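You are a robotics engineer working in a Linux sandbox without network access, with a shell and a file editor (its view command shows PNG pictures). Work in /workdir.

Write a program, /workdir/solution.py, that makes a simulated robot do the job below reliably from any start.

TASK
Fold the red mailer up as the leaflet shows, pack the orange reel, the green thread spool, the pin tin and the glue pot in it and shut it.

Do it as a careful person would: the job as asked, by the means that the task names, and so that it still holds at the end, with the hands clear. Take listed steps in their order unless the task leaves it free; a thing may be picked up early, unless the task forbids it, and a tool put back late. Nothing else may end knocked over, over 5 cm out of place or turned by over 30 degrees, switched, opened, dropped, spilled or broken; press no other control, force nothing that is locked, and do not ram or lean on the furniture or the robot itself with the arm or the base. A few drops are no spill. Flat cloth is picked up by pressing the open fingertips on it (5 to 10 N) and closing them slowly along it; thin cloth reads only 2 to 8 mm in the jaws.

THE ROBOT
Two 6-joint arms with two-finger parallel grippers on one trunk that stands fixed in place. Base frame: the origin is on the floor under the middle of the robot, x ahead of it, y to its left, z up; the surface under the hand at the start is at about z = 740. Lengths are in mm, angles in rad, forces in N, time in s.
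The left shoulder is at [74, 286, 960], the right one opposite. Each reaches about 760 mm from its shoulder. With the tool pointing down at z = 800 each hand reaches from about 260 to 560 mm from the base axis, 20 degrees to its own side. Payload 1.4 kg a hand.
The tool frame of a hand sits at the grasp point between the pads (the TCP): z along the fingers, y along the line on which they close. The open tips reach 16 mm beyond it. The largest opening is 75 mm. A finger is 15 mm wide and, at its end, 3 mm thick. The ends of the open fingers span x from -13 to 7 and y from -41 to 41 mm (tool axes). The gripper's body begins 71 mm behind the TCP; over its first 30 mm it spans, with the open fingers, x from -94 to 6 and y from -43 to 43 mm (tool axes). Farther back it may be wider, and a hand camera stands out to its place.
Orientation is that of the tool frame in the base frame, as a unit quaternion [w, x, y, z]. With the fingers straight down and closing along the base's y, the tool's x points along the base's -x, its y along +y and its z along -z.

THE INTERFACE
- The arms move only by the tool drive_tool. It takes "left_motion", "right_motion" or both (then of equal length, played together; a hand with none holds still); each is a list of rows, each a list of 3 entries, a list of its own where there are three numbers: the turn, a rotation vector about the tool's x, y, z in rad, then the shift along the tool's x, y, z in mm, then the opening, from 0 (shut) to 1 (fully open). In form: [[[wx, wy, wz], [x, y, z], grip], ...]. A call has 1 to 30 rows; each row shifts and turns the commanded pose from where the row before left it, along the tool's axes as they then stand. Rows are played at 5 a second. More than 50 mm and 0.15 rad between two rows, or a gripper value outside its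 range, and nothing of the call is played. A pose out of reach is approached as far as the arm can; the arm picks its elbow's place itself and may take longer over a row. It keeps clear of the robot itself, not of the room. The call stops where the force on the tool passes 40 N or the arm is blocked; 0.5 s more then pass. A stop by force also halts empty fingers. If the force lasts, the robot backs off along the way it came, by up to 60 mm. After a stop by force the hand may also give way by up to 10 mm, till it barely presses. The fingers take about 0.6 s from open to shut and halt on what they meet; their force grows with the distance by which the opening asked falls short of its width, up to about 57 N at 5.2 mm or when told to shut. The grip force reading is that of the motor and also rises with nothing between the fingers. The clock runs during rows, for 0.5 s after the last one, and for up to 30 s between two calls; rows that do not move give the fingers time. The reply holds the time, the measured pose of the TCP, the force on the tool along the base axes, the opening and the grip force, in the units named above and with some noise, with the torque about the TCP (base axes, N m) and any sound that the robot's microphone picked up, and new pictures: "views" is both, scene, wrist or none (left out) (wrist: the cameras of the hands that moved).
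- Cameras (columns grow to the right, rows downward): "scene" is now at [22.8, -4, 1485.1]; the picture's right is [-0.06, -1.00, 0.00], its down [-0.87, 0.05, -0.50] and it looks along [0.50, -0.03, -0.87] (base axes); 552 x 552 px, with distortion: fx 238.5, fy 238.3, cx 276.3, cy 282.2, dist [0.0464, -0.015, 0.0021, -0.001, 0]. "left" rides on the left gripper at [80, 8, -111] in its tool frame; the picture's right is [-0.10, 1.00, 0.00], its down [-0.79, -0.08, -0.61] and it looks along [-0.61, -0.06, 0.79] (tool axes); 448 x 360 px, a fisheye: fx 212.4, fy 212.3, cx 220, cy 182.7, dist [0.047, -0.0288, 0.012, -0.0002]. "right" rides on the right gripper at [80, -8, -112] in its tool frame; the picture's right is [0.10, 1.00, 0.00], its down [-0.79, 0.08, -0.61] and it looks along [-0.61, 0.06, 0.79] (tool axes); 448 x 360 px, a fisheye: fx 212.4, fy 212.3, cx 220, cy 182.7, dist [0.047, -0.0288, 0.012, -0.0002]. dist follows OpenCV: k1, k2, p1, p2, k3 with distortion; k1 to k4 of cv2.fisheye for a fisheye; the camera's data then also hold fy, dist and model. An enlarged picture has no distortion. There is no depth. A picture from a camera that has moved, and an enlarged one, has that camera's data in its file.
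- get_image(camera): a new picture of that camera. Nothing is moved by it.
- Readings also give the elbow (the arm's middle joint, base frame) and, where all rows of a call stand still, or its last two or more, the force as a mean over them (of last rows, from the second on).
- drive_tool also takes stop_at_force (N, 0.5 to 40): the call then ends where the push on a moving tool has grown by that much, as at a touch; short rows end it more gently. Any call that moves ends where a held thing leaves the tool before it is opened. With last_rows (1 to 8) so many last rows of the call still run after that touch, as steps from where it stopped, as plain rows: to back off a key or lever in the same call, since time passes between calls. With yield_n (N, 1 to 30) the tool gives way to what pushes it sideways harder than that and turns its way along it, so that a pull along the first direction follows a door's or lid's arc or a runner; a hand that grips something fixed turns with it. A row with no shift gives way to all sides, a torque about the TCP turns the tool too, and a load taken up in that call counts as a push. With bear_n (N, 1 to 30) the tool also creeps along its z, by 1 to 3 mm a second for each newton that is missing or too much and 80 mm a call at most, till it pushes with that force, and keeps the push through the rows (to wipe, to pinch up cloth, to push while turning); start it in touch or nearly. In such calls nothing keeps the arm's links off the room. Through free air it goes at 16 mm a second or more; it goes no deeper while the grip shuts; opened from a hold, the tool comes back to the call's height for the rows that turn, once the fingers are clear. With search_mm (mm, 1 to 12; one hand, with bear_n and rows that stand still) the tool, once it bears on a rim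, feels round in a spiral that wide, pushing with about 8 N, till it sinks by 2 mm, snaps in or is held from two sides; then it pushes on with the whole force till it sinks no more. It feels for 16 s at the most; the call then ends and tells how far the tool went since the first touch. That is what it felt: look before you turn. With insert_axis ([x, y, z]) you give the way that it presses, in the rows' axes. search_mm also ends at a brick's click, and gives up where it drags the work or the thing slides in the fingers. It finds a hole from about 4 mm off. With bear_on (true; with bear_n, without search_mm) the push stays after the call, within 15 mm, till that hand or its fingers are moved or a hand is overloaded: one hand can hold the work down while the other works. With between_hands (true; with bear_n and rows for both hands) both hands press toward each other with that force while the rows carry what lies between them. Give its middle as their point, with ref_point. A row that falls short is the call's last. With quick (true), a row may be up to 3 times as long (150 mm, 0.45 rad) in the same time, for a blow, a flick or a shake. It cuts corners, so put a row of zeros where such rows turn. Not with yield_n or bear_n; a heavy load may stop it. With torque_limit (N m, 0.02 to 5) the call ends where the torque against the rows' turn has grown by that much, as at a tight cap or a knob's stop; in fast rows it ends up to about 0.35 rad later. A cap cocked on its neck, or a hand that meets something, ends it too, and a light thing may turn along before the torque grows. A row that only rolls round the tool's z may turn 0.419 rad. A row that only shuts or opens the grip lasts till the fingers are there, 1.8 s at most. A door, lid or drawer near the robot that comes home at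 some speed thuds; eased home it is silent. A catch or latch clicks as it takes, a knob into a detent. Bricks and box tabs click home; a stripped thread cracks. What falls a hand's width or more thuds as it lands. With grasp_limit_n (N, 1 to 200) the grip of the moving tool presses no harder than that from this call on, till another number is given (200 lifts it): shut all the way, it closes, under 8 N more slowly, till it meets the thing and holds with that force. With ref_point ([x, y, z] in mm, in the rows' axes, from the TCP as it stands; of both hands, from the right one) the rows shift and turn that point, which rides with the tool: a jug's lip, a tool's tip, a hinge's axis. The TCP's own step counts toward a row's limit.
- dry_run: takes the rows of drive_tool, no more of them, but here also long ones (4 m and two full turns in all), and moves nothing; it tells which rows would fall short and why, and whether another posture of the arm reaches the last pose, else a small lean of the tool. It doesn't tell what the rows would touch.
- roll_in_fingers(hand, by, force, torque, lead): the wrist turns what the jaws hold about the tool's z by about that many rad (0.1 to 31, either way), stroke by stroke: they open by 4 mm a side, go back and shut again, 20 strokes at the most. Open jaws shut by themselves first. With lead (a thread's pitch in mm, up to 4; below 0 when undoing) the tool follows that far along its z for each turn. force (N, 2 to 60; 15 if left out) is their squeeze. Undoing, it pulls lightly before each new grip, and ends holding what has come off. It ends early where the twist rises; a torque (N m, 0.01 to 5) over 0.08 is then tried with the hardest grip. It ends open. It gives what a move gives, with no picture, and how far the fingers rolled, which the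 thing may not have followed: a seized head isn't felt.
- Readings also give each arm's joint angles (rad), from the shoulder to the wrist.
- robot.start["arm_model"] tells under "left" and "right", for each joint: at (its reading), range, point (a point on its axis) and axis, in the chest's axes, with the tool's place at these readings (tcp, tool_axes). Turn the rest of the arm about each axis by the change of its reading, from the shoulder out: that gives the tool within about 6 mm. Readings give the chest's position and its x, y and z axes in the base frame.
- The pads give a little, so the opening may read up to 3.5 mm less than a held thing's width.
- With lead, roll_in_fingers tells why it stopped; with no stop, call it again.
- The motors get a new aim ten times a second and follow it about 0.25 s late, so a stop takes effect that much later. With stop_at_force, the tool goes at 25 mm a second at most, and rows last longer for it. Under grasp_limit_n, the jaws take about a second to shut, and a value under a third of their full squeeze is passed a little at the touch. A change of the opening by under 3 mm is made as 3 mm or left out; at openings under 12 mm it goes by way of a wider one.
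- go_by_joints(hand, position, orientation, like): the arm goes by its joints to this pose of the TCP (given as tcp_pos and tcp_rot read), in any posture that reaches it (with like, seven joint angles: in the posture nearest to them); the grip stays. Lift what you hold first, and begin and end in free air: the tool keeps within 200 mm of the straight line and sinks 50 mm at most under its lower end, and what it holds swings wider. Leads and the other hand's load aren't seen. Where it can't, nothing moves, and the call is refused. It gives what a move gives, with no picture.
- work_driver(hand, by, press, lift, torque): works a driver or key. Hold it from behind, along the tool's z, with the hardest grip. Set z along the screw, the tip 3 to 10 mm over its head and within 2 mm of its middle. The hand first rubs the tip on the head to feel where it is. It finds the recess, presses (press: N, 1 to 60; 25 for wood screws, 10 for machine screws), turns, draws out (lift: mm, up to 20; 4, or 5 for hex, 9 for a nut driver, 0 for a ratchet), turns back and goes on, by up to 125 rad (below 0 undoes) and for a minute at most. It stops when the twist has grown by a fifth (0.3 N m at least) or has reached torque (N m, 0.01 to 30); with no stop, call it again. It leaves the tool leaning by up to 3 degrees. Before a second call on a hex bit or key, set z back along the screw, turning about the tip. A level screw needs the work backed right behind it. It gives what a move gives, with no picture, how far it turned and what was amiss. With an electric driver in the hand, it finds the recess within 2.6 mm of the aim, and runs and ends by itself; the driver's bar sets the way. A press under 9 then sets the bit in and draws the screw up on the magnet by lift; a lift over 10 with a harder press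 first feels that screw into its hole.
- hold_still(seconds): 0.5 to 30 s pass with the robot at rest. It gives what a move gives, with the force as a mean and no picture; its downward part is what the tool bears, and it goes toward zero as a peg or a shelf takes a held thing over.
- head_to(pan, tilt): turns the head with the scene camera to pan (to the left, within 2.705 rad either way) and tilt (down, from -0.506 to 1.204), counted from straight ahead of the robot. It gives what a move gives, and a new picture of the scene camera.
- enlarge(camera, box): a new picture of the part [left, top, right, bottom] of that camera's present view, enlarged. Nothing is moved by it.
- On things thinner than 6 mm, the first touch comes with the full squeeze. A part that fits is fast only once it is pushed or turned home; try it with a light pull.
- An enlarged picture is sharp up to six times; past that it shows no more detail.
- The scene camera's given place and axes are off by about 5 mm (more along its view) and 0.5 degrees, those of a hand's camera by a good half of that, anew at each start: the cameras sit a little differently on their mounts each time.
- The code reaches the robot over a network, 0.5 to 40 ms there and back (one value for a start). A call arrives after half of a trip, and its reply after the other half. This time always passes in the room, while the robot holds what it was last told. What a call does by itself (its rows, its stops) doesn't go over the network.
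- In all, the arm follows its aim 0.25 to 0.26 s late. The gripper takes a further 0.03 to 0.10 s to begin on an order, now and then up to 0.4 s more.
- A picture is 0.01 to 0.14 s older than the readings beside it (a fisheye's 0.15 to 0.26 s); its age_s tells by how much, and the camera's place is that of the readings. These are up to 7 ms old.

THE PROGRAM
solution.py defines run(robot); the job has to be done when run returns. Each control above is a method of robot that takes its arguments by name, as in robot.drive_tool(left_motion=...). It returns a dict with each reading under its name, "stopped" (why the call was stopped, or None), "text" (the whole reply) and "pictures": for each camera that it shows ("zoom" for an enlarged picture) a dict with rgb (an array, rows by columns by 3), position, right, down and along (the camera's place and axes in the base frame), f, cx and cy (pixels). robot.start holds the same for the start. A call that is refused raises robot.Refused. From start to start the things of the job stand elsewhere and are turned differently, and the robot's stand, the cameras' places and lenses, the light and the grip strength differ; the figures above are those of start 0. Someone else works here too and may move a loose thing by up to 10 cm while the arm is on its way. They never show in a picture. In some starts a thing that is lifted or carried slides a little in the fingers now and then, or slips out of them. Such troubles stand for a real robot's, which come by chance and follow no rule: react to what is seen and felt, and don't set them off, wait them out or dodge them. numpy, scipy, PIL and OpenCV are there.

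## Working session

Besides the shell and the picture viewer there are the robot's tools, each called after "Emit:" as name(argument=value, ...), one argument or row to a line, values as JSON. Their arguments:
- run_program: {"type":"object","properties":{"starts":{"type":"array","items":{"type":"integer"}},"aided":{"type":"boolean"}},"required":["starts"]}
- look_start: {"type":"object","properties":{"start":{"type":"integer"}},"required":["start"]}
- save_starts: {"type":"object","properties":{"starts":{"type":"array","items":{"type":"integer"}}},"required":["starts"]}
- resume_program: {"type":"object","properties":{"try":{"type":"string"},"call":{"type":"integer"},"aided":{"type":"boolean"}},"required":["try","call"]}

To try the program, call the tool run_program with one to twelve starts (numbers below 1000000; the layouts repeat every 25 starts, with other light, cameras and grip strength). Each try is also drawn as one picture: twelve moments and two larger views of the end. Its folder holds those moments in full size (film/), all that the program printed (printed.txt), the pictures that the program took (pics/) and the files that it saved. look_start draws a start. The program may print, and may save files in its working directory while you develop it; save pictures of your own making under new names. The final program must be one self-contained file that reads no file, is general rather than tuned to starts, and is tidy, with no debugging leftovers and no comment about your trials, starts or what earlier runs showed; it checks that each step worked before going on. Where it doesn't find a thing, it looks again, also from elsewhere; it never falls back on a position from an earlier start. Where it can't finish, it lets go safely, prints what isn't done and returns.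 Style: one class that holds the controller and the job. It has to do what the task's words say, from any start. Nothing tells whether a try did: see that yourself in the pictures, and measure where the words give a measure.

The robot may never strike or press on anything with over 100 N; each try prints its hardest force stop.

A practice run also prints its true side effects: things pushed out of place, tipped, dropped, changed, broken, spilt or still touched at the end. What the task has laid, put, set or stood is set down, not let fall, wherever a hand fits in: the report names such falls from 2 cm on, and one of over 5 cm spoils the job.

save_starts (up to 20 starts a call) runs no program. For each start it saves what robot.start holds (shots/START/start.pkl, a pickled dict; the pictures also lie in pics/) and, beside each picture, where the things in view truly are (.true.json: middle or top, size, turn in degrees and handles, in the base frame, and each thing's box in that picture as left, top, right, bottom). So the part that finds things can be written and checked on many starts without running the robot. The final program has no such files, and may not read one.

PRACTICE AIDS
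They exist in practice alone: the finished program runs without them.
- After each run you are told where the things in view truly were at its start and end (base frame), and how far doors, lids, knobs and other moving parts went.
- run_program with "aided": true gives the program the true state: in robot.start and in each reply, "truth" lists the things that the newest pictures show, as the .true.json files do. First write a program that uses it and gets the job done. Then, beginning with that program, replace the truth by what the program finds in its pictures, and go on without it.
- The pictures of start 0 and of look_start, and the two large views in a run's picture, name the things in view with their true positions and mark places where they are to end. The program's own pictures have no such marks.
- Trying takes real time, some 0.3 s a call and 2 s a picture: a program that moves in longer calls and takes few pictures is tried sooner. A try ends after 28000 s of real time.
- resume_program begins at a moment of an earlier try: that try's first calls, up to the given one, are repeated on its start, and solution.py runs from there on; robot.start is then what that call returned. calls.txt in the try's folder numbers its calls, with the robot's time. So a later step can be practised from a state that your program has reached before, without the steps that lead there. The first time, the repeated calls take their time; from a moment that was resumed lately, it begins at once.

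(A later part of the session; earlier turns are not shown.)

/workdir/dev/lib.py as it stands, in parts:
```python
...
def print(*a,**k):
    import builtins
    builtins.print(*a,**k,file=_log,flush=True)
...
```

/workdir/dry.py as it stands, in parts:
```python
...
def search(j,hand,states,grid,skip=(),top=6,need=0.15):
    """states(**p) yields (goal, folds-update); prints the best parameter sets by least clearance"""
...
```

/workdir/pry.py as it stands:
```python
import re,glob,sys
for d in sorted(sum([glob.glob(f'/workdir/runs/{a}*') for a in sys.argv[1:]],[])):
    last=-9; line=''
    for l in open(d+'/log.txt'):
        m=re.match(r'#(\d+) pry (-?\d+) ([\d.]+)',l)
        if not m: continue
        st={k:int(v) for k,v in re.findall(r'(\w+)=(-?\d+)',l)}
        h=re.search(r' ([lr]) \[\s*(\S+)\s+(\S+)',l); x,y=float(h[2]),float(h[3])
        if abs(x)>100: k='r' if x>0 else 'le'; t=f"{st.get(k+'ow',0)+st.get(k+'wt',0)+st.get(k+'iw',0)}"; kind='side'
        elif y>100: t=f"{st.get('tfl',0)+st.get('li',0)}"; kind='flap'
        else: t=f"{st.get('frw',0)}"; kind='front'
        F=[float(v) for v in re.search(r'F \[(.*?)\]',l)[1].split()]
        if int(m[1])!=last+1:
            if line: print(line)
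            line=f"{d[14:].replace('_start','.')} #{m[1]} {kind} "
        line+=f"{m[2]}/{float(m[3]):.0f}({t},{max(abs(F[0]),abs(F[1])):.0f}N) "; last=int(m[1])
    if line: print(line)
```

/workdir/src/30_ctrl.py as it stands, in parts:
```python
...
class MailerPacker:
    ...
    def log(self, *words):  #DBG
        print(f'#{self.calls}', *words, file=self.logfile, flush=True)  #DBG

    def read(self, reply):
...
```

Emit:
run_program(
  starts=[103,104,113,206,207,208,209,210,211,214,215,216],
  aided=true,
)

```text
start 103: the program ran to its end; ended at 1302 s after 745 calls; force stops 0; side effects: none; picture: runs/087_start103/film.png
truly, at the start (base frame, mm): red mailer middle [475.0, -125.0, 741.0], turned 100.0 degrees; orange reel middle [268.0, 217.0, 748.0], turned -113.0 degrees; red mailer inside top [471.0, -126.0, 743.0], turned 100.0 degrees; green thread spool middle [360.0, 155.0, 753.0], turned 135.0 degrees; pin tin middle [254.0, -371.0, 748.0], turned -78.0 degrees; glue pot middle [365.0, -428.0, 753.0], turned 30.0 degrees; red mailer right lid wing middle [288.0, -53.0, 741.0], turned to 0.0 degrees (shut 90.0, open 0.0); red mailer right back ear middle [371.0, -27.0, 741.0], turned to 0.0 degrees (shut 90.0, open 0.0); red mailer left lid wing middle [324.0, -257.0, 741.0], turned to 0.0 degrees (shut 90.0, open 0.0); red mailer left back ear middle [411.0, -253.0, 741.0], turned to 0.0 degrees (shut 90.0, open 0.0); red mailer lid middle [307.0, -155.0, 741.0], turned to -0.0 degrees (shut 90.0, open 0.0); red mailer right wall top middle [447.0, 28.0, 741.0], turned to 0.0 degrees (shut 90.0, open 0.0); red mailer right inner wall middle [442.0, 60.0, 741.0], turned to 0.0 degrees (shut 90.0, open 0.0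); red mailer right outer wall middle [453.0, -4.0, 741.0], turned to -0.0 degrees (shut 90.0, open 0.0); red mailer tuck flap middle [227.0, -169.0, 741.0], turned to -0.0 degrees (shut 90.0, open 0.0); red mailer back wall middle [390.0, -140.0, 741.0], turned to -0.0 degrees (shut 90.0, open 0.0)
truly, at the end (base frame, mm): red mailer middle [414.0, -10.0, 741.0], turned -88.0 degrees; green thread spool middle [398.0, 10.0, 756.0], turned 166.0 degrees
truly, parts that move: red mailer right lid wing turns from 90 (shut) to 0 (open) degrees: 0 at the start, 0 to 172 on the way, 92.3 at the end; red mailer right back ear turns from 90 (shut) to 0 (open) degrees: 0 at the start, -69.2 to 161.6 on the way, 89.5 at the end; red mailer left lid wing turns from 90 (shut) to 0 (open) degrees: 0 at the start, 0 to 172 on the way, 92.5 at the end; red mailer left back ear turns from 90 (shut) to 0 (open) degrees: 0 at the start, -69.2 to 163.1 on the way, 89.5 at the end; red mailer lid turns from 90 (shut) to 0 (open) degrees: -0 at the start, -9.4 to 91.2 on the way, 91.2 at the end; red mailer right wall top turns from 90 (shut) to 0 (open) degrees: 0 at the start, -0.1 to 99.1 on the way, 88.3 at the end; red mailer right inner wall turns from 90 (shut) to 0 (open) degrees: 0 at the start, 0 to 107.6 on the way, 91 at the end; red mailer right outer wall turns from 90 (shut) to 0 (open) degrees: -0 at the start, -0 to 90.5 on the way, 89.5 at the end
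The mailer is folded, packed and shut.

start 104: the program ran to its end; ended at 1279 s after 734 calls; force stops 0; side effects: none; picture: runs/087_start104/film.png
truly, at the start (base frame, mm): red mailer middle [422.0, -47.0, 741.0], turned -74.0 degrees; orange reel middle [388.0, 238.0, 748.0], turned 33.0 degrees; red mailer inside top [426.0, -46.0, 743.0], turned -74.0 degrees; green thread spool middle [548.0, 208.0, 753.0], turned 175.0 degrees; pin tin middle [320.0, -359.0, 748.0], turned 100.0 degrees; glue pot middle [427.0, -370.0, 753.0], turned 153.0 degrees; red mailer left front ear middle [310.0, 41.0, 741.0], turned to -0.0 degrees (shut 90.0, open 0.0); red mailer left outer wall middle [390.0, 71.0, 741.0], turned to -0.0 degrees (shut 90.0, open 0.0); red mailer left wall top middle [381.0, 103.0, 741.0], turned to 0.0 degrees (shut 90.0, open 0.0); red mailer left inner wall middle [372.0, 134.0, 741.0], turned to 0.0 degrees (shut 90.0, open 0.0); red mailer right front ear middle [372.0, -181.0, 741.0], turned to -0.0 degrees (shut 90.0, open 0.0); red mailer front wall middle [340.0, -70.0, 741.0], turned to 0.0 degrees (shut 90.0, open 0.0); red mailer right outer wall middle [455.0, -166.0, 741.0], turned to -0.0 degrees (shut 90.0, open 0.0); red mailer right wall top middle [464.0, -198.0, 741.0], turned to 0.0 degrees (shut 90.0, open 0.0); red mailer left back ear middle [473.0, 86.0, 741.0], turned to 0.0 degrees (shut 90.0, open 0.0); red mailer right inner wall middle [473.0, -229.0, 741.0], turned to 0.0 degrees (shut 90.0, open 0.0)
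truly, at the end (base frame, mm): red mailer middle [404.0, 0.0, 741.0], turned -89.0 degrees; green thread spool middle [389.0, 19.0, 756.0], turned -170.0 degrees
truly, parts that move: red mailer left front ear turns from 90 (shut) to 0 (open) degrees: -0 at the start, -44.7 to 166.3 on the way, 89.5 at the end; red mailer left outer wall turns from 90 (shut) to 0 (open) degrees: -0 at the start, -0 to 90.5 on the way, 89.5 at the end; red mailer left wall top turns from 90 (shut) to 0 (open) degrees: 0 at the start, -0.1 to 99 on the way, 88 at the end; red mailer left inner wall turns from 90 (shut) to 0 (open) degrees: 0 at the start, -1.2 to 107.3 on the way, 91.3 at the end; red mailer right front ear turns from 90 (shut) to 0 (open) degrees: -0 at the start, -44.7 to 162.7 on the way, 89.5 at the end; red mailer front wall turns from 90 (shut) to 0 (open) degrees: 0 at the start, 0 to 153.1 on the way, 89.2 at the end; red mailer right outer wall turns from 90 (shut) to 0 (open) degrees: -0 at the start, -0 to 90.5 on the way, 89.5 at the end; red mailer right wall top turns from 90 (shut) to 0 (open) degrees: 0 at the start, -0.1 to 98.6 on the way, 89.1 at the end
The mailer is folded, packed and shut.

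start 113: the program ran to its end; ended at 1304 s after 746 calls; force stops 0; side effects: none; picture: runs/087_start113/film.png
truly, at the start (base frame, mm): red mailer middle [337.0, -34.0, 741.0], turned -105.0 degrees; orange reel middle [446.0, 334.0, 748.0], turned 167.0 degrees; red mailer inside top [340.0, -35.0, 743.0], turned -105.0 degrees; green thread spool middle [328.0, 351.0, 753.0], turned 114.0 degrees; pin tin middle [312.0, -332.0, 748.0], turned 51.0 degrees; glue pot middle [457.0, -304.0, 753.0], turned -109.0 degrees; red mailer left front ear middle [284.0, 98.0, 741.0], turned to -0.0 degrees (shut 90.0, open 0.0); red mailer left outer wall middle [368.0, 84.0, 741.0], turned to -0.0 degrees (shut 90.0, open 0.0); red mailer left wall top middle [377.0, 116.0, 741.0], turned to 0.0 degrees (shut 90.0, open 0.0); red mailer left inner wall middle [385.0, 147.0, 741.0], turned to 0.0 degrees (shut 90.0, open 0.0); red mailer front wall middle [254.0, -12.0, 741.0], turned to 0.0 degrees (shut 90.0, open 0.0); red mailer left back ear middle [448.0, 55.0, 741.0], turned to 0.0 degrees (shut 90.0, open 0.0); red mailer right outer wall middle [305.0, -153.0, 741.0], turned to -0.0 degrees (shut 90.0, open 0.0); red mailer right wall top middle [296.0, -185.0, 741.0], turned to 0.0 degrees (shut 90.0, open 0.0); red mailer right front ear middle [225.0, -124.0, 741.0], turned to -0.0 degrees (shut 90.0, open 0.0); red mailer right back ear middle [389.0, -167.0, 741.0], turned to 0.0 degrees (shut 90.0, open 0.0)
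truly, at the end (base frame, mm): red mailer middle [415.0, -5.0, 741.0], turned -88.0 degrees; green thread spool middle [402.0, 18.0, 756.0], turned 54.0 degrees
truly, parts that move: red mailer left front ear turns from 90 (shut) to 0 (open) degrees: -0 at the start, -42.5 to 166.8 on the way, 89.5 at the end; red mailer left outer wall turns from 90 (shut) to 0 (open) degrees: -0 at the start, -0 to 90.5 on the way, 89.5 at the end; red mailer left wall top turns from 90 (shut) to 0 (open) degrees: 0 at the start, -0.2 to 99.3 on the way, 90.9 at the end; red mailer left inner wall turns from 90 (shut) to 0 (open) degrees: 0 at the start, -1.5 to 104.9 on the way, 88.4 at the end; red mailer front wall turns from 90 (shut) to 0 (open) degrees: 0 at the start, 0 to 152.1 on the way, 89.1 at the end; red mailer left back ear turns from 90 (shut) to 0 (open) degrees: 0 at the start, -74.7 to 163.4 on the way, 89.5 at the end; red mailer right outer wall turns from 90 (shut) to 0 (open) degrees: -0 at the start, -0 to 90.4 on the way, 89.5 at the end; red mailer right wall top turns from 90 (shut) to 0 (open) degrees: 0 at the start, -0.1 to 98.1 on the way, 89.6 at the end
Setback: the pin tin is no longer where it was
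The mailer is folded, packed and shut.

start 206: the program ran to its end; ended at 1450 s after 839 calls; force stops 0; side effects: none; picture: runs/087_start206/film.png
truly, at the start (base frame, mm): red mailer middle [417.0, 49.0, 741.0], turned -95.0 degrees; orange reel middle [315.0, 294.0, 748.0], turned -19.0 degrees; red mailer inside top [421.0, 49.0, 743.0], turned -95.0 degrees; green thread spool middle [551.0, 243.0, 753.0], turned 107.0 degrees; pin tin middle [341.0, -292.0, 748.0], turned 142.0 degrees; glue pot middle [575.0, -150.0, 753.0], turned 16.0 degrees; red mailer right front ear middle [323.0, -58.0, 741.0], turned to -0.0 degrees (shut 90.0, open 0.0); red mailer right inner wall middle [401.0, -138.0, 741.0], turned to 0.0 degrees (shut 90.0, open 0.0); red mailer right wall top middle [403.0, -106.0, 741.0], turned to 0.0 degrees (shut 90.0, open 0.0); red mailer right outer wall middle [406.0, -74.0, 741.0], turned to -0.0 degrees (shut 90.0, open 0.0); red mailer left front ear middle [343.0, 171.0, 741.0], turned to -0.0 degrees (shut 90.0, open 0.0); red mailer front wall middle [332.0, 57.0, 741.0], turned to 0.0 degrees (shut 90.0, open 0.0); red mailer right back ear middle [491.0, -73.0, 741.0], turned to 0.0 degrees (shut 90.0, open 0.0); red mailer left outer wall middle [428.0, 172.0, 741.0], turned to -0.0 degrees (shut 90.0, open 0.0); red mailer left wall top middle [431.0, 204.0, 741.0], turned to 0.0 degrees (shut 90.0, open 0.0); red mailer left inner wall middle [434.0, 236.0, 741.0], turned to 0.0 degrees (shut 90.0, open 0.0)
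truly, at the end (base frame, mm): red mailer middle [404.0, -4.0, 741.0], turned -87.0 degrees; green thread spool middle [384.0, 15.0, 756.0], turned 108.0 degrees
truly, parts that move: red mailer right front ear turns from 90 (shut) to 0 (open) degrees: -0 at the start, -42.1 to 167.7 on the way, 89.5 at the end; red mailer right inner wall turns from 90 (shut) to 0 (open) degrees: 0 at the start, -0.1 to 108.5 on the way, 91.3 at the end; red mailer right wall top turns from 90 (shut) to 0 (open) degrees: 0 at the start, -0.1 to 99.3 on the way, 88 at the end; red mailer right outer wall turns from 90 (shut) to 0 (open) degrees: -0 at the start, -0 to 90.5 on the way, 89.5 at the end; red mailer left front ear turns from 90 (shut) to 0 (open) degrees: -0 at the start, -42.1 to 164.4 on the way, 89.5 at the end; red mailer front wall turns from 90 (shut) to 0 (open) degrees: 0 at the start, 0 to 152 on the way, 89.2 at the end; red mailer right back ear turns from 90 (shut) to 0 (open) degrees: 0 at the start, -68 to 161.2 on the way, 89.5 at the end; red mailer left outer wall turns from 90 (shut) to 0 (open) degrees: -0 at the start, -0 to 90.4 on the way, 89.5 at the end
Setback: the pin tin is no longer where it was
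The mailer is folded, packed and shut.

start 207: the program ran to its end; ended at 1417 s after 818 calls; force stops 0; side effects: none; picture: runs/087_start207/film.png
truly, at the start (base frame, mm): red mailer middle [485.0, -96.0, 741.0], turned -94.0 degrees; orange reel middle [454.0, 232.0, 748.0], turned -117.0 degrees; red mailer inside top [489.0, -96.0, 743.0], turned -94.0 degrees; green thread spool middle [350.0, 134.0, 753.0], turned -84.0 degrees; pin tin middle [527.0, -379.0, 748.0], turned 38.0 degrees; glue pot middle [637.0, -408.0, 753.0], turned -61.0 degrees; red mailer left front ear middle [409.0, 25.0, 741.0], turned to -0.0 degrees (shut 90.0, open 0.0); red mailer left wall top middle [497.0, 60.0, 741.0], turned to 0.0 degrees (shut 90.0, open 0.0); red mailer left inner wall middle [499.0, 92.0, 741.0], turned to 0.0 degrees (shut 90.0, open 0.0); red mailer left outer wall middle [494.0, 27.0, 741.0], turned to -0.0 degrees (shut 90.0, open 0.0); red mailer front wall middle [399.0, -89.0, 741.0], turned to 0.0 degrees (shut 90.0, open 0.0); red mailer left back ear middle [578.0, 12.0, 741.0], turned to 0.0 degrees (shut 90.0, open 0.0); red mailer right front ear middle [392.0, -204.0, 741.0], turned to -0.0 degrees (shut 90.0, open 0.0); red mailer back wall middle [571.0, -102.0, 741.0], turned to -0.0 degrees (shut 90.0, open 0.0); red mailer right outer wall middle [475.0, -218.0, 741.0], turned to -0.0 degrees (shut 90.0, open 0.0); red mailer left lid wing middle [663.0, -5.0, 741.0], turned to 0.0 degrees (shut 90.0, open 0.0)
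truly, at the end (base frame, mm): red mailer middle [404.0, -4.0, 741.0], turned -86.0 degrees; green thread spool middle [385.0, 15.0, 756.0], turned -42.0 degrees
truly, parts that move: red mailer left front ear turns from 90 (shut) to 0 (open) degrees: -0 at the start, -49.4 to 166.4 on the way, 89.5 at the end; red mailer left wall top turns from 90 (shut) to 0 (open) degrees: 0 at the start, -0.1 to 99.3 on the way, 88.2 at the end; red mailer left inner wall turns from 90 (shut) to 0 (open) degrees: 0 at the start, -1.4 to 108.3 on the way, 91.1 at the end; red mailer left outer wall turns from 90 (shut) to 0 (open) degrees: -0 at the start, -0 to 90.5 on the way, 89.5 at the end; red mailer front wall turns from 90 (shut) to 0 (open) degrees: 0 at the start, 0 to 153.7 on the way, 89.1 at the end; red mailer left back ear turns from 90 (shut) to 0 (open) degrees: 0 at the start, -72.1 to 159.8 on the way, 89.5 at the end; red mailer right front ear turns from 90 (shut) to 0 (open) degrees: -0 at the start, -49.4 to 165.8 on the way, 89.5 at the end; red mailer back wall turns from 90 (shut) to 0 (open) degrees: -0 at the start, -0.1 to 161.2 on the way, 91.3 at the end
The mailer is folded, packed and shut.

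start 208: the program ran to its end; ended at 1256 s after 744 calls; force stops 0; side effects: none; picture: runs/087_start208/film.png
truly, at the start (base frame, mm): red mailer middle [436.0, 106.0, 741.0], turned -90.0 degrees; orange reel middle [599.0, 316.0, 748.0], turned -169.0 degrees; red mailer inside top [440.0, 106.0, 743.0], turned -90.0 degrees; green thread spool middle [366.0, 457.0, 753.0], turned 88.0 degrees; pin tin middle [590.0, -194.0, 748.0], turned 52.0 degrees; glue pot middle [357.0, -196.0, 753.0], turned 10.0 degrees; red mailer right front ear middle [351.0, -9.0, 741.0], turned to -0.0 degrees (shut 90.0, open 0.0); red mailer left front ear middle [351.0, 221.0, 741.0], turned to -0.0 degrees (shut 90.0, open 0.0); red mailer left outer wall middle [436.0, 229.0, 741.0], turned to -0.0 degrees (shut 90.0, open 0.0); red mailer front wall middle [350.0, 106.0, 741.0], turned to 0.0 degrees (shut 90.0, open 0.0); red mailer left wall top middle [436.0, 262.0, 741.0], turned to 0.0 degrees (shut 90.0, open 0.0); red mailer right wall top middle [436.0, -49.0, 741.0], turned to 0.0 degrees (shut 90.0, open 0.0); red mailer right inner wall middle [436.0, -82.0, 741.0], turned to 0.0 degrees (shut 90.0, open 0.0); red mailer left inner wall middle [435.0, 295.0, 741.0], turned to 0.0 degrees (shut 90.0, open 0.0); red mailer right outer wall middle [436.0, -17.0, 741.0], turned to -0.0 degrees (shut 90.0, open 0.0); red mailer left back ear middle [520.0, 221.0, 741.0], turned to 0.0 degrees (shut 90.0, open 0.0)
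truly, at the end (base frame, mm): red mailer middle [409.0, 12.0, 741.0], turned -89.0 degrees; orange reel middle [440.0, 381.0, 748.0], turned -169.0 degrees; red mailer inside top [413.0, 12.0, 743.0], turned -89.0 degrees; green thread spool middle [366.0, 457.0, 753.0], turned 88.0 degrees; pin tin middle [517.0, -407.0, 748.0], turned -90.0 degrees; glue pot middle [407.0, -405.0, 753.0], turned -35.0 degrees; red mailer left inner wall middle [407.0, 200.0, 742.0], turned to -0.1 degrees (shut 90.0, open 0.0); red mailer left wall top middle [408.0, 168.0, 742.0], turned to 0.0 degrees (shut 90.0, open 0.0); red mailer right wall top middle [411.0, -120.0, 791.0], turned to 8.2 degrees (shut 90.0, open 0.0); red mailer left lid wing middle [468.0, 116.0, 856.0], turned to 0.1 degrees (shut 90.0, open 0.0)
truly, parts that move: red mailer right front ear turns from 90 (shut) to 0 (open) degrees: -0 at the start, -36.5 to 162.6 on the way, 88.3 at the end; red mailer left front ear turns from 90 (shut) to 0 (open) degrees: -0 at the start, -36.5 to 158.7 on the way, 85.7 at the end; red mailer left outer wall turns from 90 (shut) to 0 (open) degrees: -0 at the start, -0 to 0.5 on the way, 0.2 at the end; red mailer front wall turns from 90 (shut) to 0 (open) degrees: 0 at the start, 0 to 151 on the way, 78.7 at the end; red mailer left wall top turns from 90 (shut) to 0 (open) degrees: 0 at the start, 0 to 0.3 on the way, 0 at the end; red mailer right wall top turns from 90 (shut) to 0 (open) degrees: 0 at the start, -9.6 to 74.7 on the way, 8.2 at the end; red mailer right inner wall turns from 90 (shut) to 0 (open) degrees: 0 at the start, -0.1 to 132.3 on the way, 77.2 at the end; red mailer left inner wall turns from 90 (shut) to 0 (open) degrees: 0 at the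 start, -0.1 to 0 on the way, -0.1 at the end
Not done: rolling the right side, rolling the left side, folding the right wing, folding the left wing, packing the pin tin, packing the orange reel, packing the glue pot, packing the green thread spool, shutting the lid

start 209: the program ran to its end; ended at 1275 s after 731 calls; force stops 0; side effects: none; picture: runs/087_start209/film.png
truly, at the start (base frame, mm): red mailer middle [422.0, 54.0, 741.0], turned -94.0 degrees; orange reel middle [494.0, 340.0, 748.0], turned 14.0 degrees; red mailer inside top [426.0, 53.0, 743.0], turned -94.0 degrees; green thread spool middle [360.0, 349.0, 753.0], turned 1.0 degrees; pin tin middle [463.0, -319.0, 748.0], turned 98.0 degrees; glue pot middle [240.0, -205.0, 753.0], turned 94.0 degrees; red mailer right front ear middle [329.0, -55.0, 741.0], turned to -0.0 degrees (shut 90.0, open 0.0); red mailer left front ear middle [346.0, 174.0, 741.0], turned to -0.0 degrees (shut 90.0, open 0.0); red mailer front wall middle [336.0, 60.0, 741.0], turned to 0.0 degrees (shut 90.0, open 0.0); red mailer right outer wall middle [413.0, -69.0, 741.0], turned to -0.0 degrees (shut 90.0, open 0.0); red mailer right wall top middle [410.0, -102.0, 741.0], turned to 0.0 degrees (shut 90.0, open 0.0); red mailer left outer wall middle [431.0, 176.0, 741.0], turned to -0.0 degrees (shut 90.0, open 0.0); red mailer right inner wall middle [408.0, -134.0, 741.0], turned to 0.0 degrees (shut 90.0, open 0.0); red mailer left wall top middle [434.0, 209.0, 741.0], turned to 0.0 degrees (shut 90.0, open 0.0); red mailer left inner wall middle [436.0, 241.0, 741.0], turned to 0.0 degrees (shut 90.0, open 0.0); red mailer left back ear middle [515.0, 162.0, 741.0],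 turned to 0.0 degrees (shut 90.0, open 0.0)
truly, at the end (base frame, mm): red mailer middle [409.0, 5.0, 741.0], turned -87.0 degrees; green thread spool middle [400.0, 22.0, 756.0], turned -57.0 degrees
truly, parts that move: red mailer right front ear turns from 90 (shut) to 0 (open) degrees: -0 at the start, -42.3 to 166.1 on the way, 89.5 at the end; red mailer left front ear turns from 90 (shut) to 0 (open) degrees: -0 at the start, -42.3 to 164.3 on the way, 89.5 at the end; red mailer front wall turns from 90 (shut) to 0 (open) degrees: 0 at the start, 0 to 152.5 on the way, 89.2 at the end; red mailer right outer wall turns from 90 (shut) to 0 (open) degrees: -0 at the start, -0 to 90.5 on the way, 89.5 at the end; red mailer right wall top turns from 90 (shut) to 0 (open) degrees: 0 at the start, -0.1 to 98.8 on the way, 88.1 at the end; red mailer left outer wall turns from 90 (shut) to 0 (open) degrees: -0 at the start, -0 to 90.5 on the way, 89.5 at the end; red mailer right inner wall turns from 90 (shut) to 0 (open) degrees: 0 at the start, -0.6 to 108.7 on the way, 91.2 at the end; red mailer left wall top turns from 90 (shut) to 0 (open) degrees: 0 at the start, -0.2 to 99.4 on the way, 87.6 at the end
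The mailer is folded, packed and shut.

start 210: the program ran to its end; ended at 1346 s after 771 calls; force stops 0; side effects: none; picture: runs/087_start210/film.png
truly, at the start (base frame, mm): red mailer middle [476.0, 43.0, 741.0], turned 158.0 degrees; orange reel middle [419.0, 251.0, 748.0], turned 119.0 degrees; red mailer inside top [475.0, 39.0, 743.0], turned 158.0 degrees; green thread spool middle [546.0, 239.0, 753.0], turned -1.0 degrees; pin tin middle [764.0, -145.0, 748.0], turned -47.0 degrees; glue pot middle [511.0, -327.0, 753.0], turned -135.0 degrees; red mailer right lid wing middle [316.0, -77.0, 741.0], turned to 0.0 degrees (shut 90.0, open 0.0); red mailer tuck flap middle [383.0, -190.0, 741.0], turned to -0.0 degrees (shut 90.0, open 0.0); red mailer lid middle [413.0, -115.0, 741.0], turned to -0.0 degrees (shut 90.0, open 0.0); red mailer right back ear middle [338.0, 7.0, 741.0], turned to 0.0 degrees (shut 90.0, open 0.0); red mailer back wall middle [444.0, -37.0, 741.0], turned to -0.0 degrees (shut 90.0, open 0.0); red mailer left lid wing middle [509.0, -155.0, 741.0], turned to 0.0 degrees (shut 90.0, open 0.0); red mailer right outer wall middle [362.0, 89.0, 741.0], turned to -0.0 degrees (shut 90.0, open 0.0); red mailer right wall top middle [332.0, 101.0, 741.0], turned to -0.0 degrees (shut 90.0, open 0.0); red mailer right inner wall middle [302.0, 113.0, 741.0], turned to -0.0 degrees (shut 90.0, open 0.0); red mailer left back ear middle [551.0, -79.0, 741.0], turned to 0.0 degrees (shut 90.0, open 0.0)
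truly, at the end (base frame, mm): red mailer middle [401.0, -16.0, 741.0], turned -88.0 degrees; green thread spool middle [384.0, 3.0, 756.0], turned 0.0 degrees
truly, parts that move: red mailer right lid wing turns from 90 (shut) to 0 (open) degrees: 0 at the start, 0 to 172 on the way, 92.5 at the end; red mailer tuck flap turns from 90 (shut) to 0 (open) degrees: -0 at the start, -0 to 115.6 on the way, 88.3 at the end; red mailer lid turns from 90 (shut) to 0 (open) degrees: -0 at the start, -10.7 to 91.3 on the way, 91.3 at the end; red mailer right back ear turns from 90 (shut) to 0 (open) degrees: 0 at the start, -72.1 to 163.8 on the way, 89.5 at the end; red mailer back wall turns from 90 (shut) to 0 (open) degrees: -0 at the start, -0 to 161.2 on the way, 91.1 at the end; red mailer left lid wing turns from 90 (shut) to 0 (open) degrees: 0 at the start, 0 to 172 on the way, 89.8 at the end; red mailer right outer wall turns from 90 (shut) to 0 (open) degrees: -0 at the start, -0.1 to 90.5 on the way, 89.5 at the end; red mailer right wall top turns from 90 (shut) to 0 (open) degrees: -0 at the start, -0.1 to 99.2 on the way, 89.4 at the end
The mailer is folded, packed and shut.

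start 211: the program ran to its end; ended at 1360 s after 768 calls; force stops 0; side effects: none; picture: runs/087_start211/film.png
truly, at the start (base frame, mm): red mailer middle [396.0, -145.0, 741.0], turned -81.0 degrees; orange reel middle [459.0, 253.0, 748.0], turned 139.0 degrees; red mailer inside top [400.0, -144.0, 743.0], turned -81.0 degrees; green thread spool middle [539.0, 73.0, 753.0], turned -165.0 degrees; pin tin middle [489.0, -415.0, 748.0], turned 164.0 degrees; glue pot middle [708.0, -226.0, 753.0], turned -157.0 degrees; red mailer left inner wall middle [365.0, 41.0, 741.0], turned to 0.0 degrees (shut 90.0, open 0.0); red mailer left wall top middle [370.0, 9.0, 741.0], turned to 0.0 degrees (shut 90.0, open 0.0); red mailer left outer wall middle [376.0, -23.0, 741.0], turned to -0.0 degrees (shut 90.0, open 0.0); red mailer left front ear middle [293.0, -45.0, 741.0], turned to -0.0 degrees (shut 90.0, open 0.0); red mailer right front ear middle [331.0, -272.0, 741.0], turned to -0.0 degrees (shut 90.0, open 0.0); red mailer left back ear middle [460.0, -17.0, 741.0], turned to 0.0 degrees (shut 90.0, open 0.0); red mailer front wall middle [311.0, -159.0, 741.0], turned to 0.0 degrees (shut 90.0, open 0.0); red mailer right outer wall middle [416.0, -266.0, 741.0], turned to -0.0 degrees (shut 90.0, open 0.0); red mailer right wall top middle [421.0, -298.0, 741.0], turned to 0.0 degrees (shut 90.0, open 0.0); red mailer right inner wall middle [426.0, -330.0, 741.0], turned to 0.0 degrees (shut 90.0, open 0.0)
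truly, at the end (base frame, mm): red mailer middle [410.0, -7.0, 741.0], turned -86.0 degrees; green thread spool middle [393.0, 11.0, 756.0], turned -133.0 degrees
truly, parts that move: red mailer left inner wall turns from 90 (shut) to 0 (open) degrees: 0 at the start, -0.1 to 109.4 on the way, 90.4 at the end; red mailer left wall top turns from 90 (shut) to 0 (open) degrees: 0 at the start, -0.1 to 99.2 on the way, 88.9 at the end; red mailer left outer wall turns from 90 (shut) to 0 (open) degrees: -0 at the start, -0 to 90.5 on the way, 89.5 at the end; red mailer left front ear turns from 90 (shut) to 0 (open) degrees: -0 at the start, -52.4 to 165.9 on the way, 89.5 at the end; red mailer right front ear turns from 90 (shut) to 0 (open) degrees: -0 at the start, -52.4 to 167 on the way, 89.5 at the end; red mailer left back ear turns from 90 (shut) to 0 (open) degrees: 0 at the start, -71.2 to 160.2 on the way, 89.5 at the end; red mailer front wall turns from 90 (shut) to 0 (open) degrees: 0 at the start, 0 to 154.1 on the way, 89.3 at the end; red mailer right outer wall turns from 90 (shut) to 0 (open) degrees: -0 at the start, -0 to 90.5 on the way, 89.5 at the end
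The mailer is folded, packed and shut.

start 214: the program ran to its end; ended at 1495 s after 872 calls; force stops 3, the hardest at 40 N; side effects: none; picture: runs/087_start214/film.png
truly, at the start (base frame, mm): red mailer middle [386.0, -66.0, 741.0], turned -84.0 degrees; orange reel middle [506.0, 219.0, 748.0], turned -11.0 degrees; red mailer inside top [390.0, -65.0, 743.0], turned -84.0 degrees; green thread spool middle [348.0, 288.0, 753.0], turned -95.0 degrees; pin tin middle [556.0, -287.0, 748.0], turned -102.0 degrees; glue pot middle [337.0, -383.0, 753.0], turned -166.0 degrees; red mailer left wall top middle [369.0, 89.0, 741.0], turned to 0.0 degrees (shut 90.0, open 0.0); red mailer left inner wall middle [366.0, 121.0, 741.0], turned to 0.0 degrees (shut 90.0, open 0.0); red mailer left front ear middle [289.0, 39.0, 741.0], turned to -0.0 degrees (shut 90.0, open 0.0); red mailer left outer wall middle [373.0, 56.0, 741.0], turned to -0.0 degrees (shut 90.0, open 0.0); red mailer left back ear middle [458.0, 57.0, 741.0], turned to 0.0 degrees (shut 90.0, open 0.0); red mailer right front ear middle [314.0, -189.0, 741.0], turned to -0.0 degrees (shut 90.0, open 0.0); red mailer front wall middle [301.0, -75.0, 741.0], turned to 0.0 degrees (shut 90.0, open 0.0); red mailer right outer wall middle [399.0, -188.0, 741.0], turned to -0.0 degrees (shut 90.0, open 0.0); red mailer right wall top middle [402.0, -221.0, 741.0], turned to 0.0 degrees (shut 90.0, open 0.0); red mailer right inner wall middle [406.0, -253.0, 741.0], turned to 0.0 degrees (shut 90.0, open 0.0)
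truly, at the end (base frame, mm): red mailer middle [407.0, -4.0, 741.0], turned -86.0 degrees; green thread spool middle [391.0, 14.0, 756.0], turned -62.0 degrees
truly, parts that move: red mailer left wall top turns from 90 (shut) to 0 (open) degrees: 0 at the start, -0.1 to 99.5 on the way, 90.1 at the end; red mailer left inner wall turns from 90 (shut) to 0 (open) degrees: 0 at the start, 0 to 108.7 on the way, 89.3 at the end; red mailer left front ear turns from 90 (shut) to 0 (open) degrees: -0 at the start, -35.2 to 165.7 on the way, 89.5 at the end; red mailer left outer wall turns from 90 (shut) to 0 (open) degrees: -0 at the start, -0 to 90.4 on the way, 89.5 at the end; red mailer left back ear turns from 90 (shut) to 0 (open) degrees: 0 at the start, -70 to 161.5 on the way, 89.5 at the end; red mailer right front ear turns from 90 (shut) to 0 (open) degrees: -0 at the start, -35.2 to 167.1 on the way, 89.5 at the end; red mailer front wall turns from 90 (shut) to 0 (open) degrees: 0 at the start, 0 to 150.7 on the way, 89.2 at the end; red mailer right outer wall turns from 90 (shut) to 0 (open) degrees: -0 at the start, -0 to 90.4 on the way, 89.5 at the end
Setback: the grip missed the pin tin
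Setback: stopped in row 2 (right hand): the force on the tool passed its limit at 40 N (the readings are from after the stop); the commanded pose is now the measured one
Setback: stopped in row 2 (right hand): the force on the tool passed its limit at 40 N (the readings are from after the stop); the commanded pose is now the measured one
The mailer is folded, packed and shut.

start 215: the program ran to its end; ended at 1368 s after 773 calls; force stops 0; side effects: none; picture: runs/087_start215/film.png
truly, at the start (base frame, mm): red mailer middle [435.0, 49.0, 741.0], turned -92.0 degrees; orange reel middle [306.0, 387.0, 748.0], turned 62.0 degrees; red mailer inside top [439.0, 49.0, 743.0], turned -92.0 degrees; green thread spool middle [444.0, 341.0, 753.0], turned -114.0 degrees; pin tin middle [585.0, -143.0, 748.0], turned -105.0 degrees; glue pot middle [262.0, -189.0, 753.0], turned -12.0 degrees; red mailer right front ear middle [346.0, -63.0, 741.0], turned to -0.0 degrees (shut 90.0, open 0.0); red mailer left front ear middle [354.0, 167.0, 741.0], turned to -0.0 degrees (shut 90.0, open 0.0); red mailer front wall middle [349.0, 52.0, 741.0], turned to 0.0 degrees (shut 90.0, open 0.0); red mailer left inner wall middle [441.0, 237.0, 741.0], turned to 0.0 degrees (shut 90.0, open 0.0); red mailer left wall top middle [440.0, 205.0, 741.0], turned to 0.0 degrees (shut 90.0, open 0.0); red mailer left outer wall middle [439.0, 172.0, 741.0], turned to -0.0 degrees (shut 90.0, open 0.0); red mailer right outer wall middle [430.0, -74.0, 741.0], turned to -0.0 degrees (shut 90.0, open 0.0); red mailer right wall top middle [429.0, -107.0, 741.0], turned to 0.0 degrees (shut 90.0, open 0.0); red mailer right inner wall middle [428.0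, -139.0, 741.0], turned to 0.0 degrees (shut 90.0, open 0.0); red mailer left back ear middle [523.0, 161.0, 741.0], turned to 0.0 degrees (shut 90.0, open 0.0)
truly, at the end (base frame, mm): red mailer middle [415.0, -2.0, 741.0], turned -86.0 degrees; red mailer inside top [419.0, -2.0, 743.0], turned -86.0 degrees; green thread spool middle [398.0, 17.0, 756.0], turned -113.0 degrees
truly, parts that move: red mailer right front ear turns from 90 (shut) to 0 (open) degrees: -0 at the start, -53.8 to 163.7 on the way, 89.5 at the end; red mailer left front ear turns from 90 (shut) to 0 (open) degrees: -0 at the start, -53.8 to 163.8 on the way, 89.5 at the end; red mailer front wall turns from 90 (shut) to 0 (open) degrees: 0 at the start, 0 to 154.6 on the way, 89.1 at the end; red mailer left inner wall turns from 90 (shut) to 0 (open) degrees: 0 at the start, -0.1 to 109.1 on the way, 89.3 at the end; red mailer left wall top turns from 90 (shut) to 0 (open) degrees: 0 at the start, 0 to 99.1 on the way, 90 at the end; red mailer left outer wall turns from 90 (shut) to 0 (open) degrees: -0 at the start, -0 to 90.4 on the way, 89.5 at the end; red mailer right outer wall turns from 90 (shut) to 0 (open) degrees: -0 at the start, -0 to 90.5 on the way, 89.5 at the end; red mailer right wall top turns from 90 (shut) to 0 (open) degrees: 0 at the start, -0.1 to 98.7 on the way, 88.2 at the end
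The mailer is folded, packed and shut.

start 216: the program ran to its end; ended at 1268 s after 742 calls; force stops 0; side effects: none; picture: runs/087_start216/film.png
truly, at the start (base frame, mm): red mailer middle [407.0, 78.0, 741.0], turned -111.0 degrees; orange reel middle [296.0, 398.0, 748.0], turned 172.0 degrees; red mailer inside top [411.0, 77.0, 743.0], turned -111.0 degrees; green thread spool middle [435.0, 336.0, 753.0], turned 124.0 degrees; pin tin middle [534.0, -257.0, 748.0], turned -82.0 degrees; glue pot middle [448.0, -187.0, 753.0], turned -139.0 degrees; red mailer right inner wall middle [340.0, -97.0, 741.0], turned to 0.0 degrees (shut 90.0, open 0.0); red mailer right wall top middle [351.0, -67.0, 741.0], turned to 0.0 degrees (shut 90.0, open 0.0); red mailer right outer wall middle [363.0, -36.0, 741.0], turned to -0.0 degrees (shut 90.0, open 0.0); red mailer right front ear middle [287.0, 1.0, 741.0], turned to -0.0 degrees (shut 90.0, open 0.0); red mailer right back ear middle [445.0, -59.0, 741.0], turned to 0.0 degrees (shut 90.0, open 0.0); red mailer left front ear middle [369.0, 216.0, 741.0], turned to -0.0 degrees (shut 90.0, open 0.0); red mailer front wall middle [327.0, 109.0, 741.0], turned to 0.0 degrees (shut 90.0, open 0.0); red mailer left outer wall middle [451.0, 193.0, 741.0], turned to -0.0 degrees (shut 90.0, open 0.0); red mailer left wall top middle [462.0, 224.0, 741.0], turned to 0.0 degrees (shut 90.0, open 0.0); red mailer left inner wall middle [474.0, 254.0, 741.0], turned to 0.0 degrees (shut 90.0, open 0.0)
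truly, at the end (base frame, mm): red mailer middle [413.0, -9.0, 741.0], turned -90.0 degrees; green thread spool middle [400.0, 11.0, 756.0], turned 122.0 degrees
truly, parts that move: red mailer right inner wall turns from 90 (shut) to 0 (open) degrees: 0 at the start, -1.4 to 108 on the way, 90.6 at the end; red mailer right wall top turns from 90 (shut) to 0 (open) degrees: 0 at the start, -0.1 to 98.7 on the way, 88.7 at the end; red mailer right outer wall turns from 90 (shut) to 0 (open) degrees: -0 at the start, -0 to 90.5 on the way, 89.5 at the end; red mailer right front ear turns from 90 (shut) to 0 (open) degrees: -0 at the start, -39.3 to 164.1 on the way, 89.5 at the end; red mailer right back ear turns from 90 (shut) to 0 (open) degrees: 0 at the start, -72.1 to 164.2 on the way, 89.5 at the end; red mailer left front ear turns from 90 (shut) to 0 (open) degrees: -0 at the start, -39.3 to 165.5 on the way, 89.5 at the end; red mailer front wall turns from 90 (shut) to 0 (open) degrees: 0 at the start, 0 to 151.5 on the way, 89.2 at the end; red mailer left outer wall turns from 90 (shut) to 0 (open) degrees: -0 at the start, -0 to 90.5 on the way, 89.5 at the end
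Setback: the pin tin is no longer where it was
The mailer is folded, packed and shut.
```

```bash
cd /workdir && python3 pry.py 087 | grep side; cat > roll.py <<'E'
import glob,re,sys
for f in sorted(sum([glob.glob(f'runs/{a}*/log.txt') for a in sys.argv[1:]],[])):
    L=open(f).read().split('\n')
    for i,l in enumerate(L):
        if re.match(r'#\d+ up [lr]',l):
            s='r' if ' up r' in l else 'le'
            def g(m,k):
                r=re.search(r' %s%s=(-?\d+)'%(s,k),m); return int(r.group(1)) if r else 0
            out=[]
            for m in L[i-9:i]+L[i+2:i+8]:
                if 'follow' not in m: continue
                e=[float(x) for x in re.search(r'follow \[([^\]]*)\]',m).group(1).split()]
                out.append((m,e))
            print(f[14:17],s,' '.join('%d/%d/%d'%(g(m,'ow'),g(m,'wt'),g(m,'iw'))+('(%.0f,%.0f)'%(e[0]*(1 if s=='r' else -1),e[2]) if k in(1,2,3) else '') for k,(m,e) in enumerate(out) if k not in (6,7,9,12)))
E
python3 roll.py 087; grep -n "SETBACK\|!! stopped.*force" runs/087_start214/log.txt | cut -c1-120
```

```text
087.103 #381 side 12/56(10,10N) 29/57(25,7N) 40/60(34,7N) 51/58(48,6N) 63/59(59,5N) 
087.103 #467 side 15/56(16,12N) 31/57(30,8N) 47/58(43,5N) 64/57(61,4N) 
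087.104 #376 side 18/55(19,11N) 39/56(37,7N) 61/59(58,5N) 
087.104 #453 side 16/54(16,11N) 34/57(32,8N) 50/58(48,5N) 68/60(65,4N) 
087.113 #368 side 17/56(17,11N) 36/57(35,8N) 54/58(54,4N) 83/57(25,1N) 
087.113 #446 side 14/55(16,10N) 32/58(28,6N) 49/59(46,5N) 67/59(63,4N) 
087.206 #400 side 15/55(14,12N) 33/57(30,8N) 51/58(47,6N) 69/60(65,4N) 
087.206 #491 side 18/55(19,11N) 37/55(37,7N) 56/56(55,4N) 79/57(73,2N) 
087.207 #394 side 16/55(15,11N) 34/57(30,7N) 49/60(45,6N) 67/60(63,3N) 
087.207 #472 side 14/56(14,10N) 30/58(26,7N) 43/60(39,6N) 58/59(56,4N) 74/61(71,4N) 
087.208 #419 side 17/56(16,11N) 36/58(33,8N) 54/59(50,5N) 72/60(68,3N) 
087.209 #353 side 14/56(14,11N) 30/58(28,7N) 43/60(39,6N) 59/59(57,5N) 
087.209 #446 side 13/55(11,10N) 28/57(26,8N) 45/60(41,7N) 61/58(58,4N) 
087.210 #368 side 16/55(16,11N) 32/57(30,7N) 47/60(42,6N) 62/59(58,4N) 
087.210 #448 side 13/55(10,11N) 28/57(26,7N) 40/60(35,6N) 54/57(52,5N) 69/54(64,3N) 
087.211 #354 side 16/54(15,13N) 33/56(31,8N) 51/57(48,7N) 70/58(67,4N) 
087.211 #439 side 15/54(16,10N) 30/57(27,7N) 45/60(40,5N) 62/58(57,4N) 
087.214 #455 side 14/56(13,10N) 29/58(28,8N) 42/60(36,7N) 55/59(52,6N) 70/60(66,4N) 
087.214 #533 side 16/54(18,11N) 32/58(30,7N) 49/59(44,5N) 68/59(64,3N) 
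087.215 #355 side 18/56(19,12N) 37/57(35,6N) 55/58(53,5N) 74/60(70,4N) 
087.215 #442 side 18/56(20,10N) 37/56(37,7N) 57/57(55,4N) 78/56(73,2N) 
087.216 #379 side 16/55(16,12N) 35/57(32,7N) 51/59(48,5N) 68/60(65,4N) 
087.216 #459 side 18/55(16,10N) 35/57(31,8N) 54/59(51,5N) 72/60(68,4N) 
103 r 0/17/2 0/19/4(2,-1) 4/27/7(0,3) 7/34/10(-0,2) 14/39/11 43/24/5 90/23/4 90/39/9 90/48/11 90/81/12 90/96/11
103 le 0/20/0 0/20/0(2,-2) 3/30/4(-0,2) 7/37/8(-1,3) 14/42/8 44/25/0 89/24/0 90/41/6 90/52/9 90/84/8 90/97/8
104 r 0/16/2 0/17/4(2,-1) 2/26/8(3,5) 2/37/13(3,5) 15/39/12 45/23/4 90/23/4 90/44/10 90/60/11 90/85/12 90/96/11
104 le 0/21/0 0/22/0(0,-1) 3/30/4(0,3) 6/38/6(1,0) 13/45/8 41/31/2 88/31/3 90/44/6 90/56/8 90/88/8 90/99/9
113 r 0/4/21 0/4/21(0,-0) 0/9/31(1,4) 5/12/37(1,1) 15/13/37 48/9/25 90/9/26 90/16/40 90/18/47 90/51/51 90/61/50
113 le 0/20/0 0/21/0(1,-2) 0/32/5(2,2) 6/38/7(-0,3) 15/42/8 43/27/2 88/25/0 90/43/6 90/59/8 90/83/9 90/99/8
206 r 0/18/4 0/18/4(0,-2) 3/26/8(1,3) 6/34/11(0,1) 13/40/12 41/26/6 87/27/7 90/41/11 90/54/13 90/84/14 90/95/14
206 le 0/24/0 0/24/0(1,-0) 0/34/3(0,4) 5/41/5(0,3) 12/47/6 36/47/6 85/38/3 90/45/4 90/56/7 90/87/8 90/99/9
207 r 0/19/0 0/20/0(2,-1) 0/30/4(2,4) 2/40/8(2,5) 14/43/8 42/26/0 90/26/0 90/43/7 90/56/8 90/70/25 90/73/36
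207 le 0/24/0 0/24/0(-0,-1) 2/32/3(1,2) 5/41/6(-0,1) 12/48/6 41/38/3 83/40/4 90/44/5 90/57/8 90/87/8 90/98/8
208 r 0/22/2 0/22/2(0,-0) 2/30/6(-1,3) 5/38/9(-0,-0) 12/44/10 37/42/8 87/31/5 90/41/8 90/47/10 90/73/21 90/75/29
209 r 0/16/0 0/18/0(4,-3) 2/30/6(2,6) 3/39/10(2,6) 16/42/8 45/25/0 90/29/3 90/45/7 90/62/8 90/85/8 90/97/8
209 le 0/17/0 0/18/0(2,-2) 3/26/5(2,3) 4/36/10(3,5) 15/41/9 43/24/2 90/24/0 90/45/7 90/61/8 90/86/8 90/99/10
210 r 0/17/0 0/18/0(3,-2) 0/29/5(3,3) 3/38/10(2,5) 14/42/9 43/25/2 90/26/2 90/42/7 90/55/8 90/88/8 90/99/9
210 le 0/19/2 0/19/2(1,-0) 3/27/6(2,2) 6/35/9(-0,1) 14/40/10 43/26/4 88/25/4 90/42/9 90/50/10 90/85/11 90/95/10
211 r 0/4/19 0/4/19(1,-2) 2/9/26(1,3) 5/12/35(1,2) 13/15/38 43/10/24 90/10/25 90/17/36 90/23/44 90/60/45 90/66/47
211 le 0/16/0 0/16/0(4,-3) 0/27/6(3,2) 3/36/11(2,5) 15/41/9 42/24/2 90/22/0 90/40/7 90/48/9 90/85/9 90/96/8
214 r 0/21/0 0/22/2(-0,-2) 3/30/5(2,3) 5/38/8(-0,2) 12/44/9 42/30/4 89/30/4 90/43/8 90/50/10 90/86/10 90/94/10
214 le 0/20/0 0/20/0(1,-2) 2/27/4(4,3) 2/40/9(2,4) 14/42/8 43/26/2 89/24/0 90/39/6 90/48/9 90/87/8 90/97/8
215 r 0/21/3 0/21/3(-0,-2) 2/28/6(2,2) 5/38/10(-0,1) 13/42/10 39/41/9 86/34/7 90/41/9 90/51/12 90/70/23 90/73/34
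215 le 0/22/2 0/22/2(-0,-2) 2/31/5(1,2) 5/40/8(-1,1) 12/45/8 35/45/8 84/41/7 90/44/8 90/57/11 90/90/11 90/97/11
216 r 0/20/0 0/21/0(2,-0) 0/31/4(2,4) 2/40/8(3,4) 15/43/7 43/27/2 89/29/2 90/41/6 90/50/8 90/90/8 90/97/8
216 le 0/20/3 0/21/3(-0,-1) 3/30/7(-0,5) 5/37/10(1,1) 13/42/10 41/33/7 89/29/6 90/40/9 90/49/12 90/85/13 90/96/12
31:#76 == SETBACK the grip missed the pin tin
68:#140 !! stopped in row 2 (right hand): the force on the tool passed its limit at 40 N (the readings are from after th
69:#140 == SETBACK stopped in row 2 (right hand): the force on the tool passed its limit at 40 N (the readings are from 
80:#157 !! stopped in row 2 (right hand): the force on the tool passed its limit at 40 N (the readings are from after th
81:#157 == SETBACK stopped in row 2 (right hand): the force on the tool passed its limit at 40 N (the readings are from 
85:#165 !! stopped in row 1 (right hand): the force on the tool passed its limit at 40 N (the readings are from after th
```

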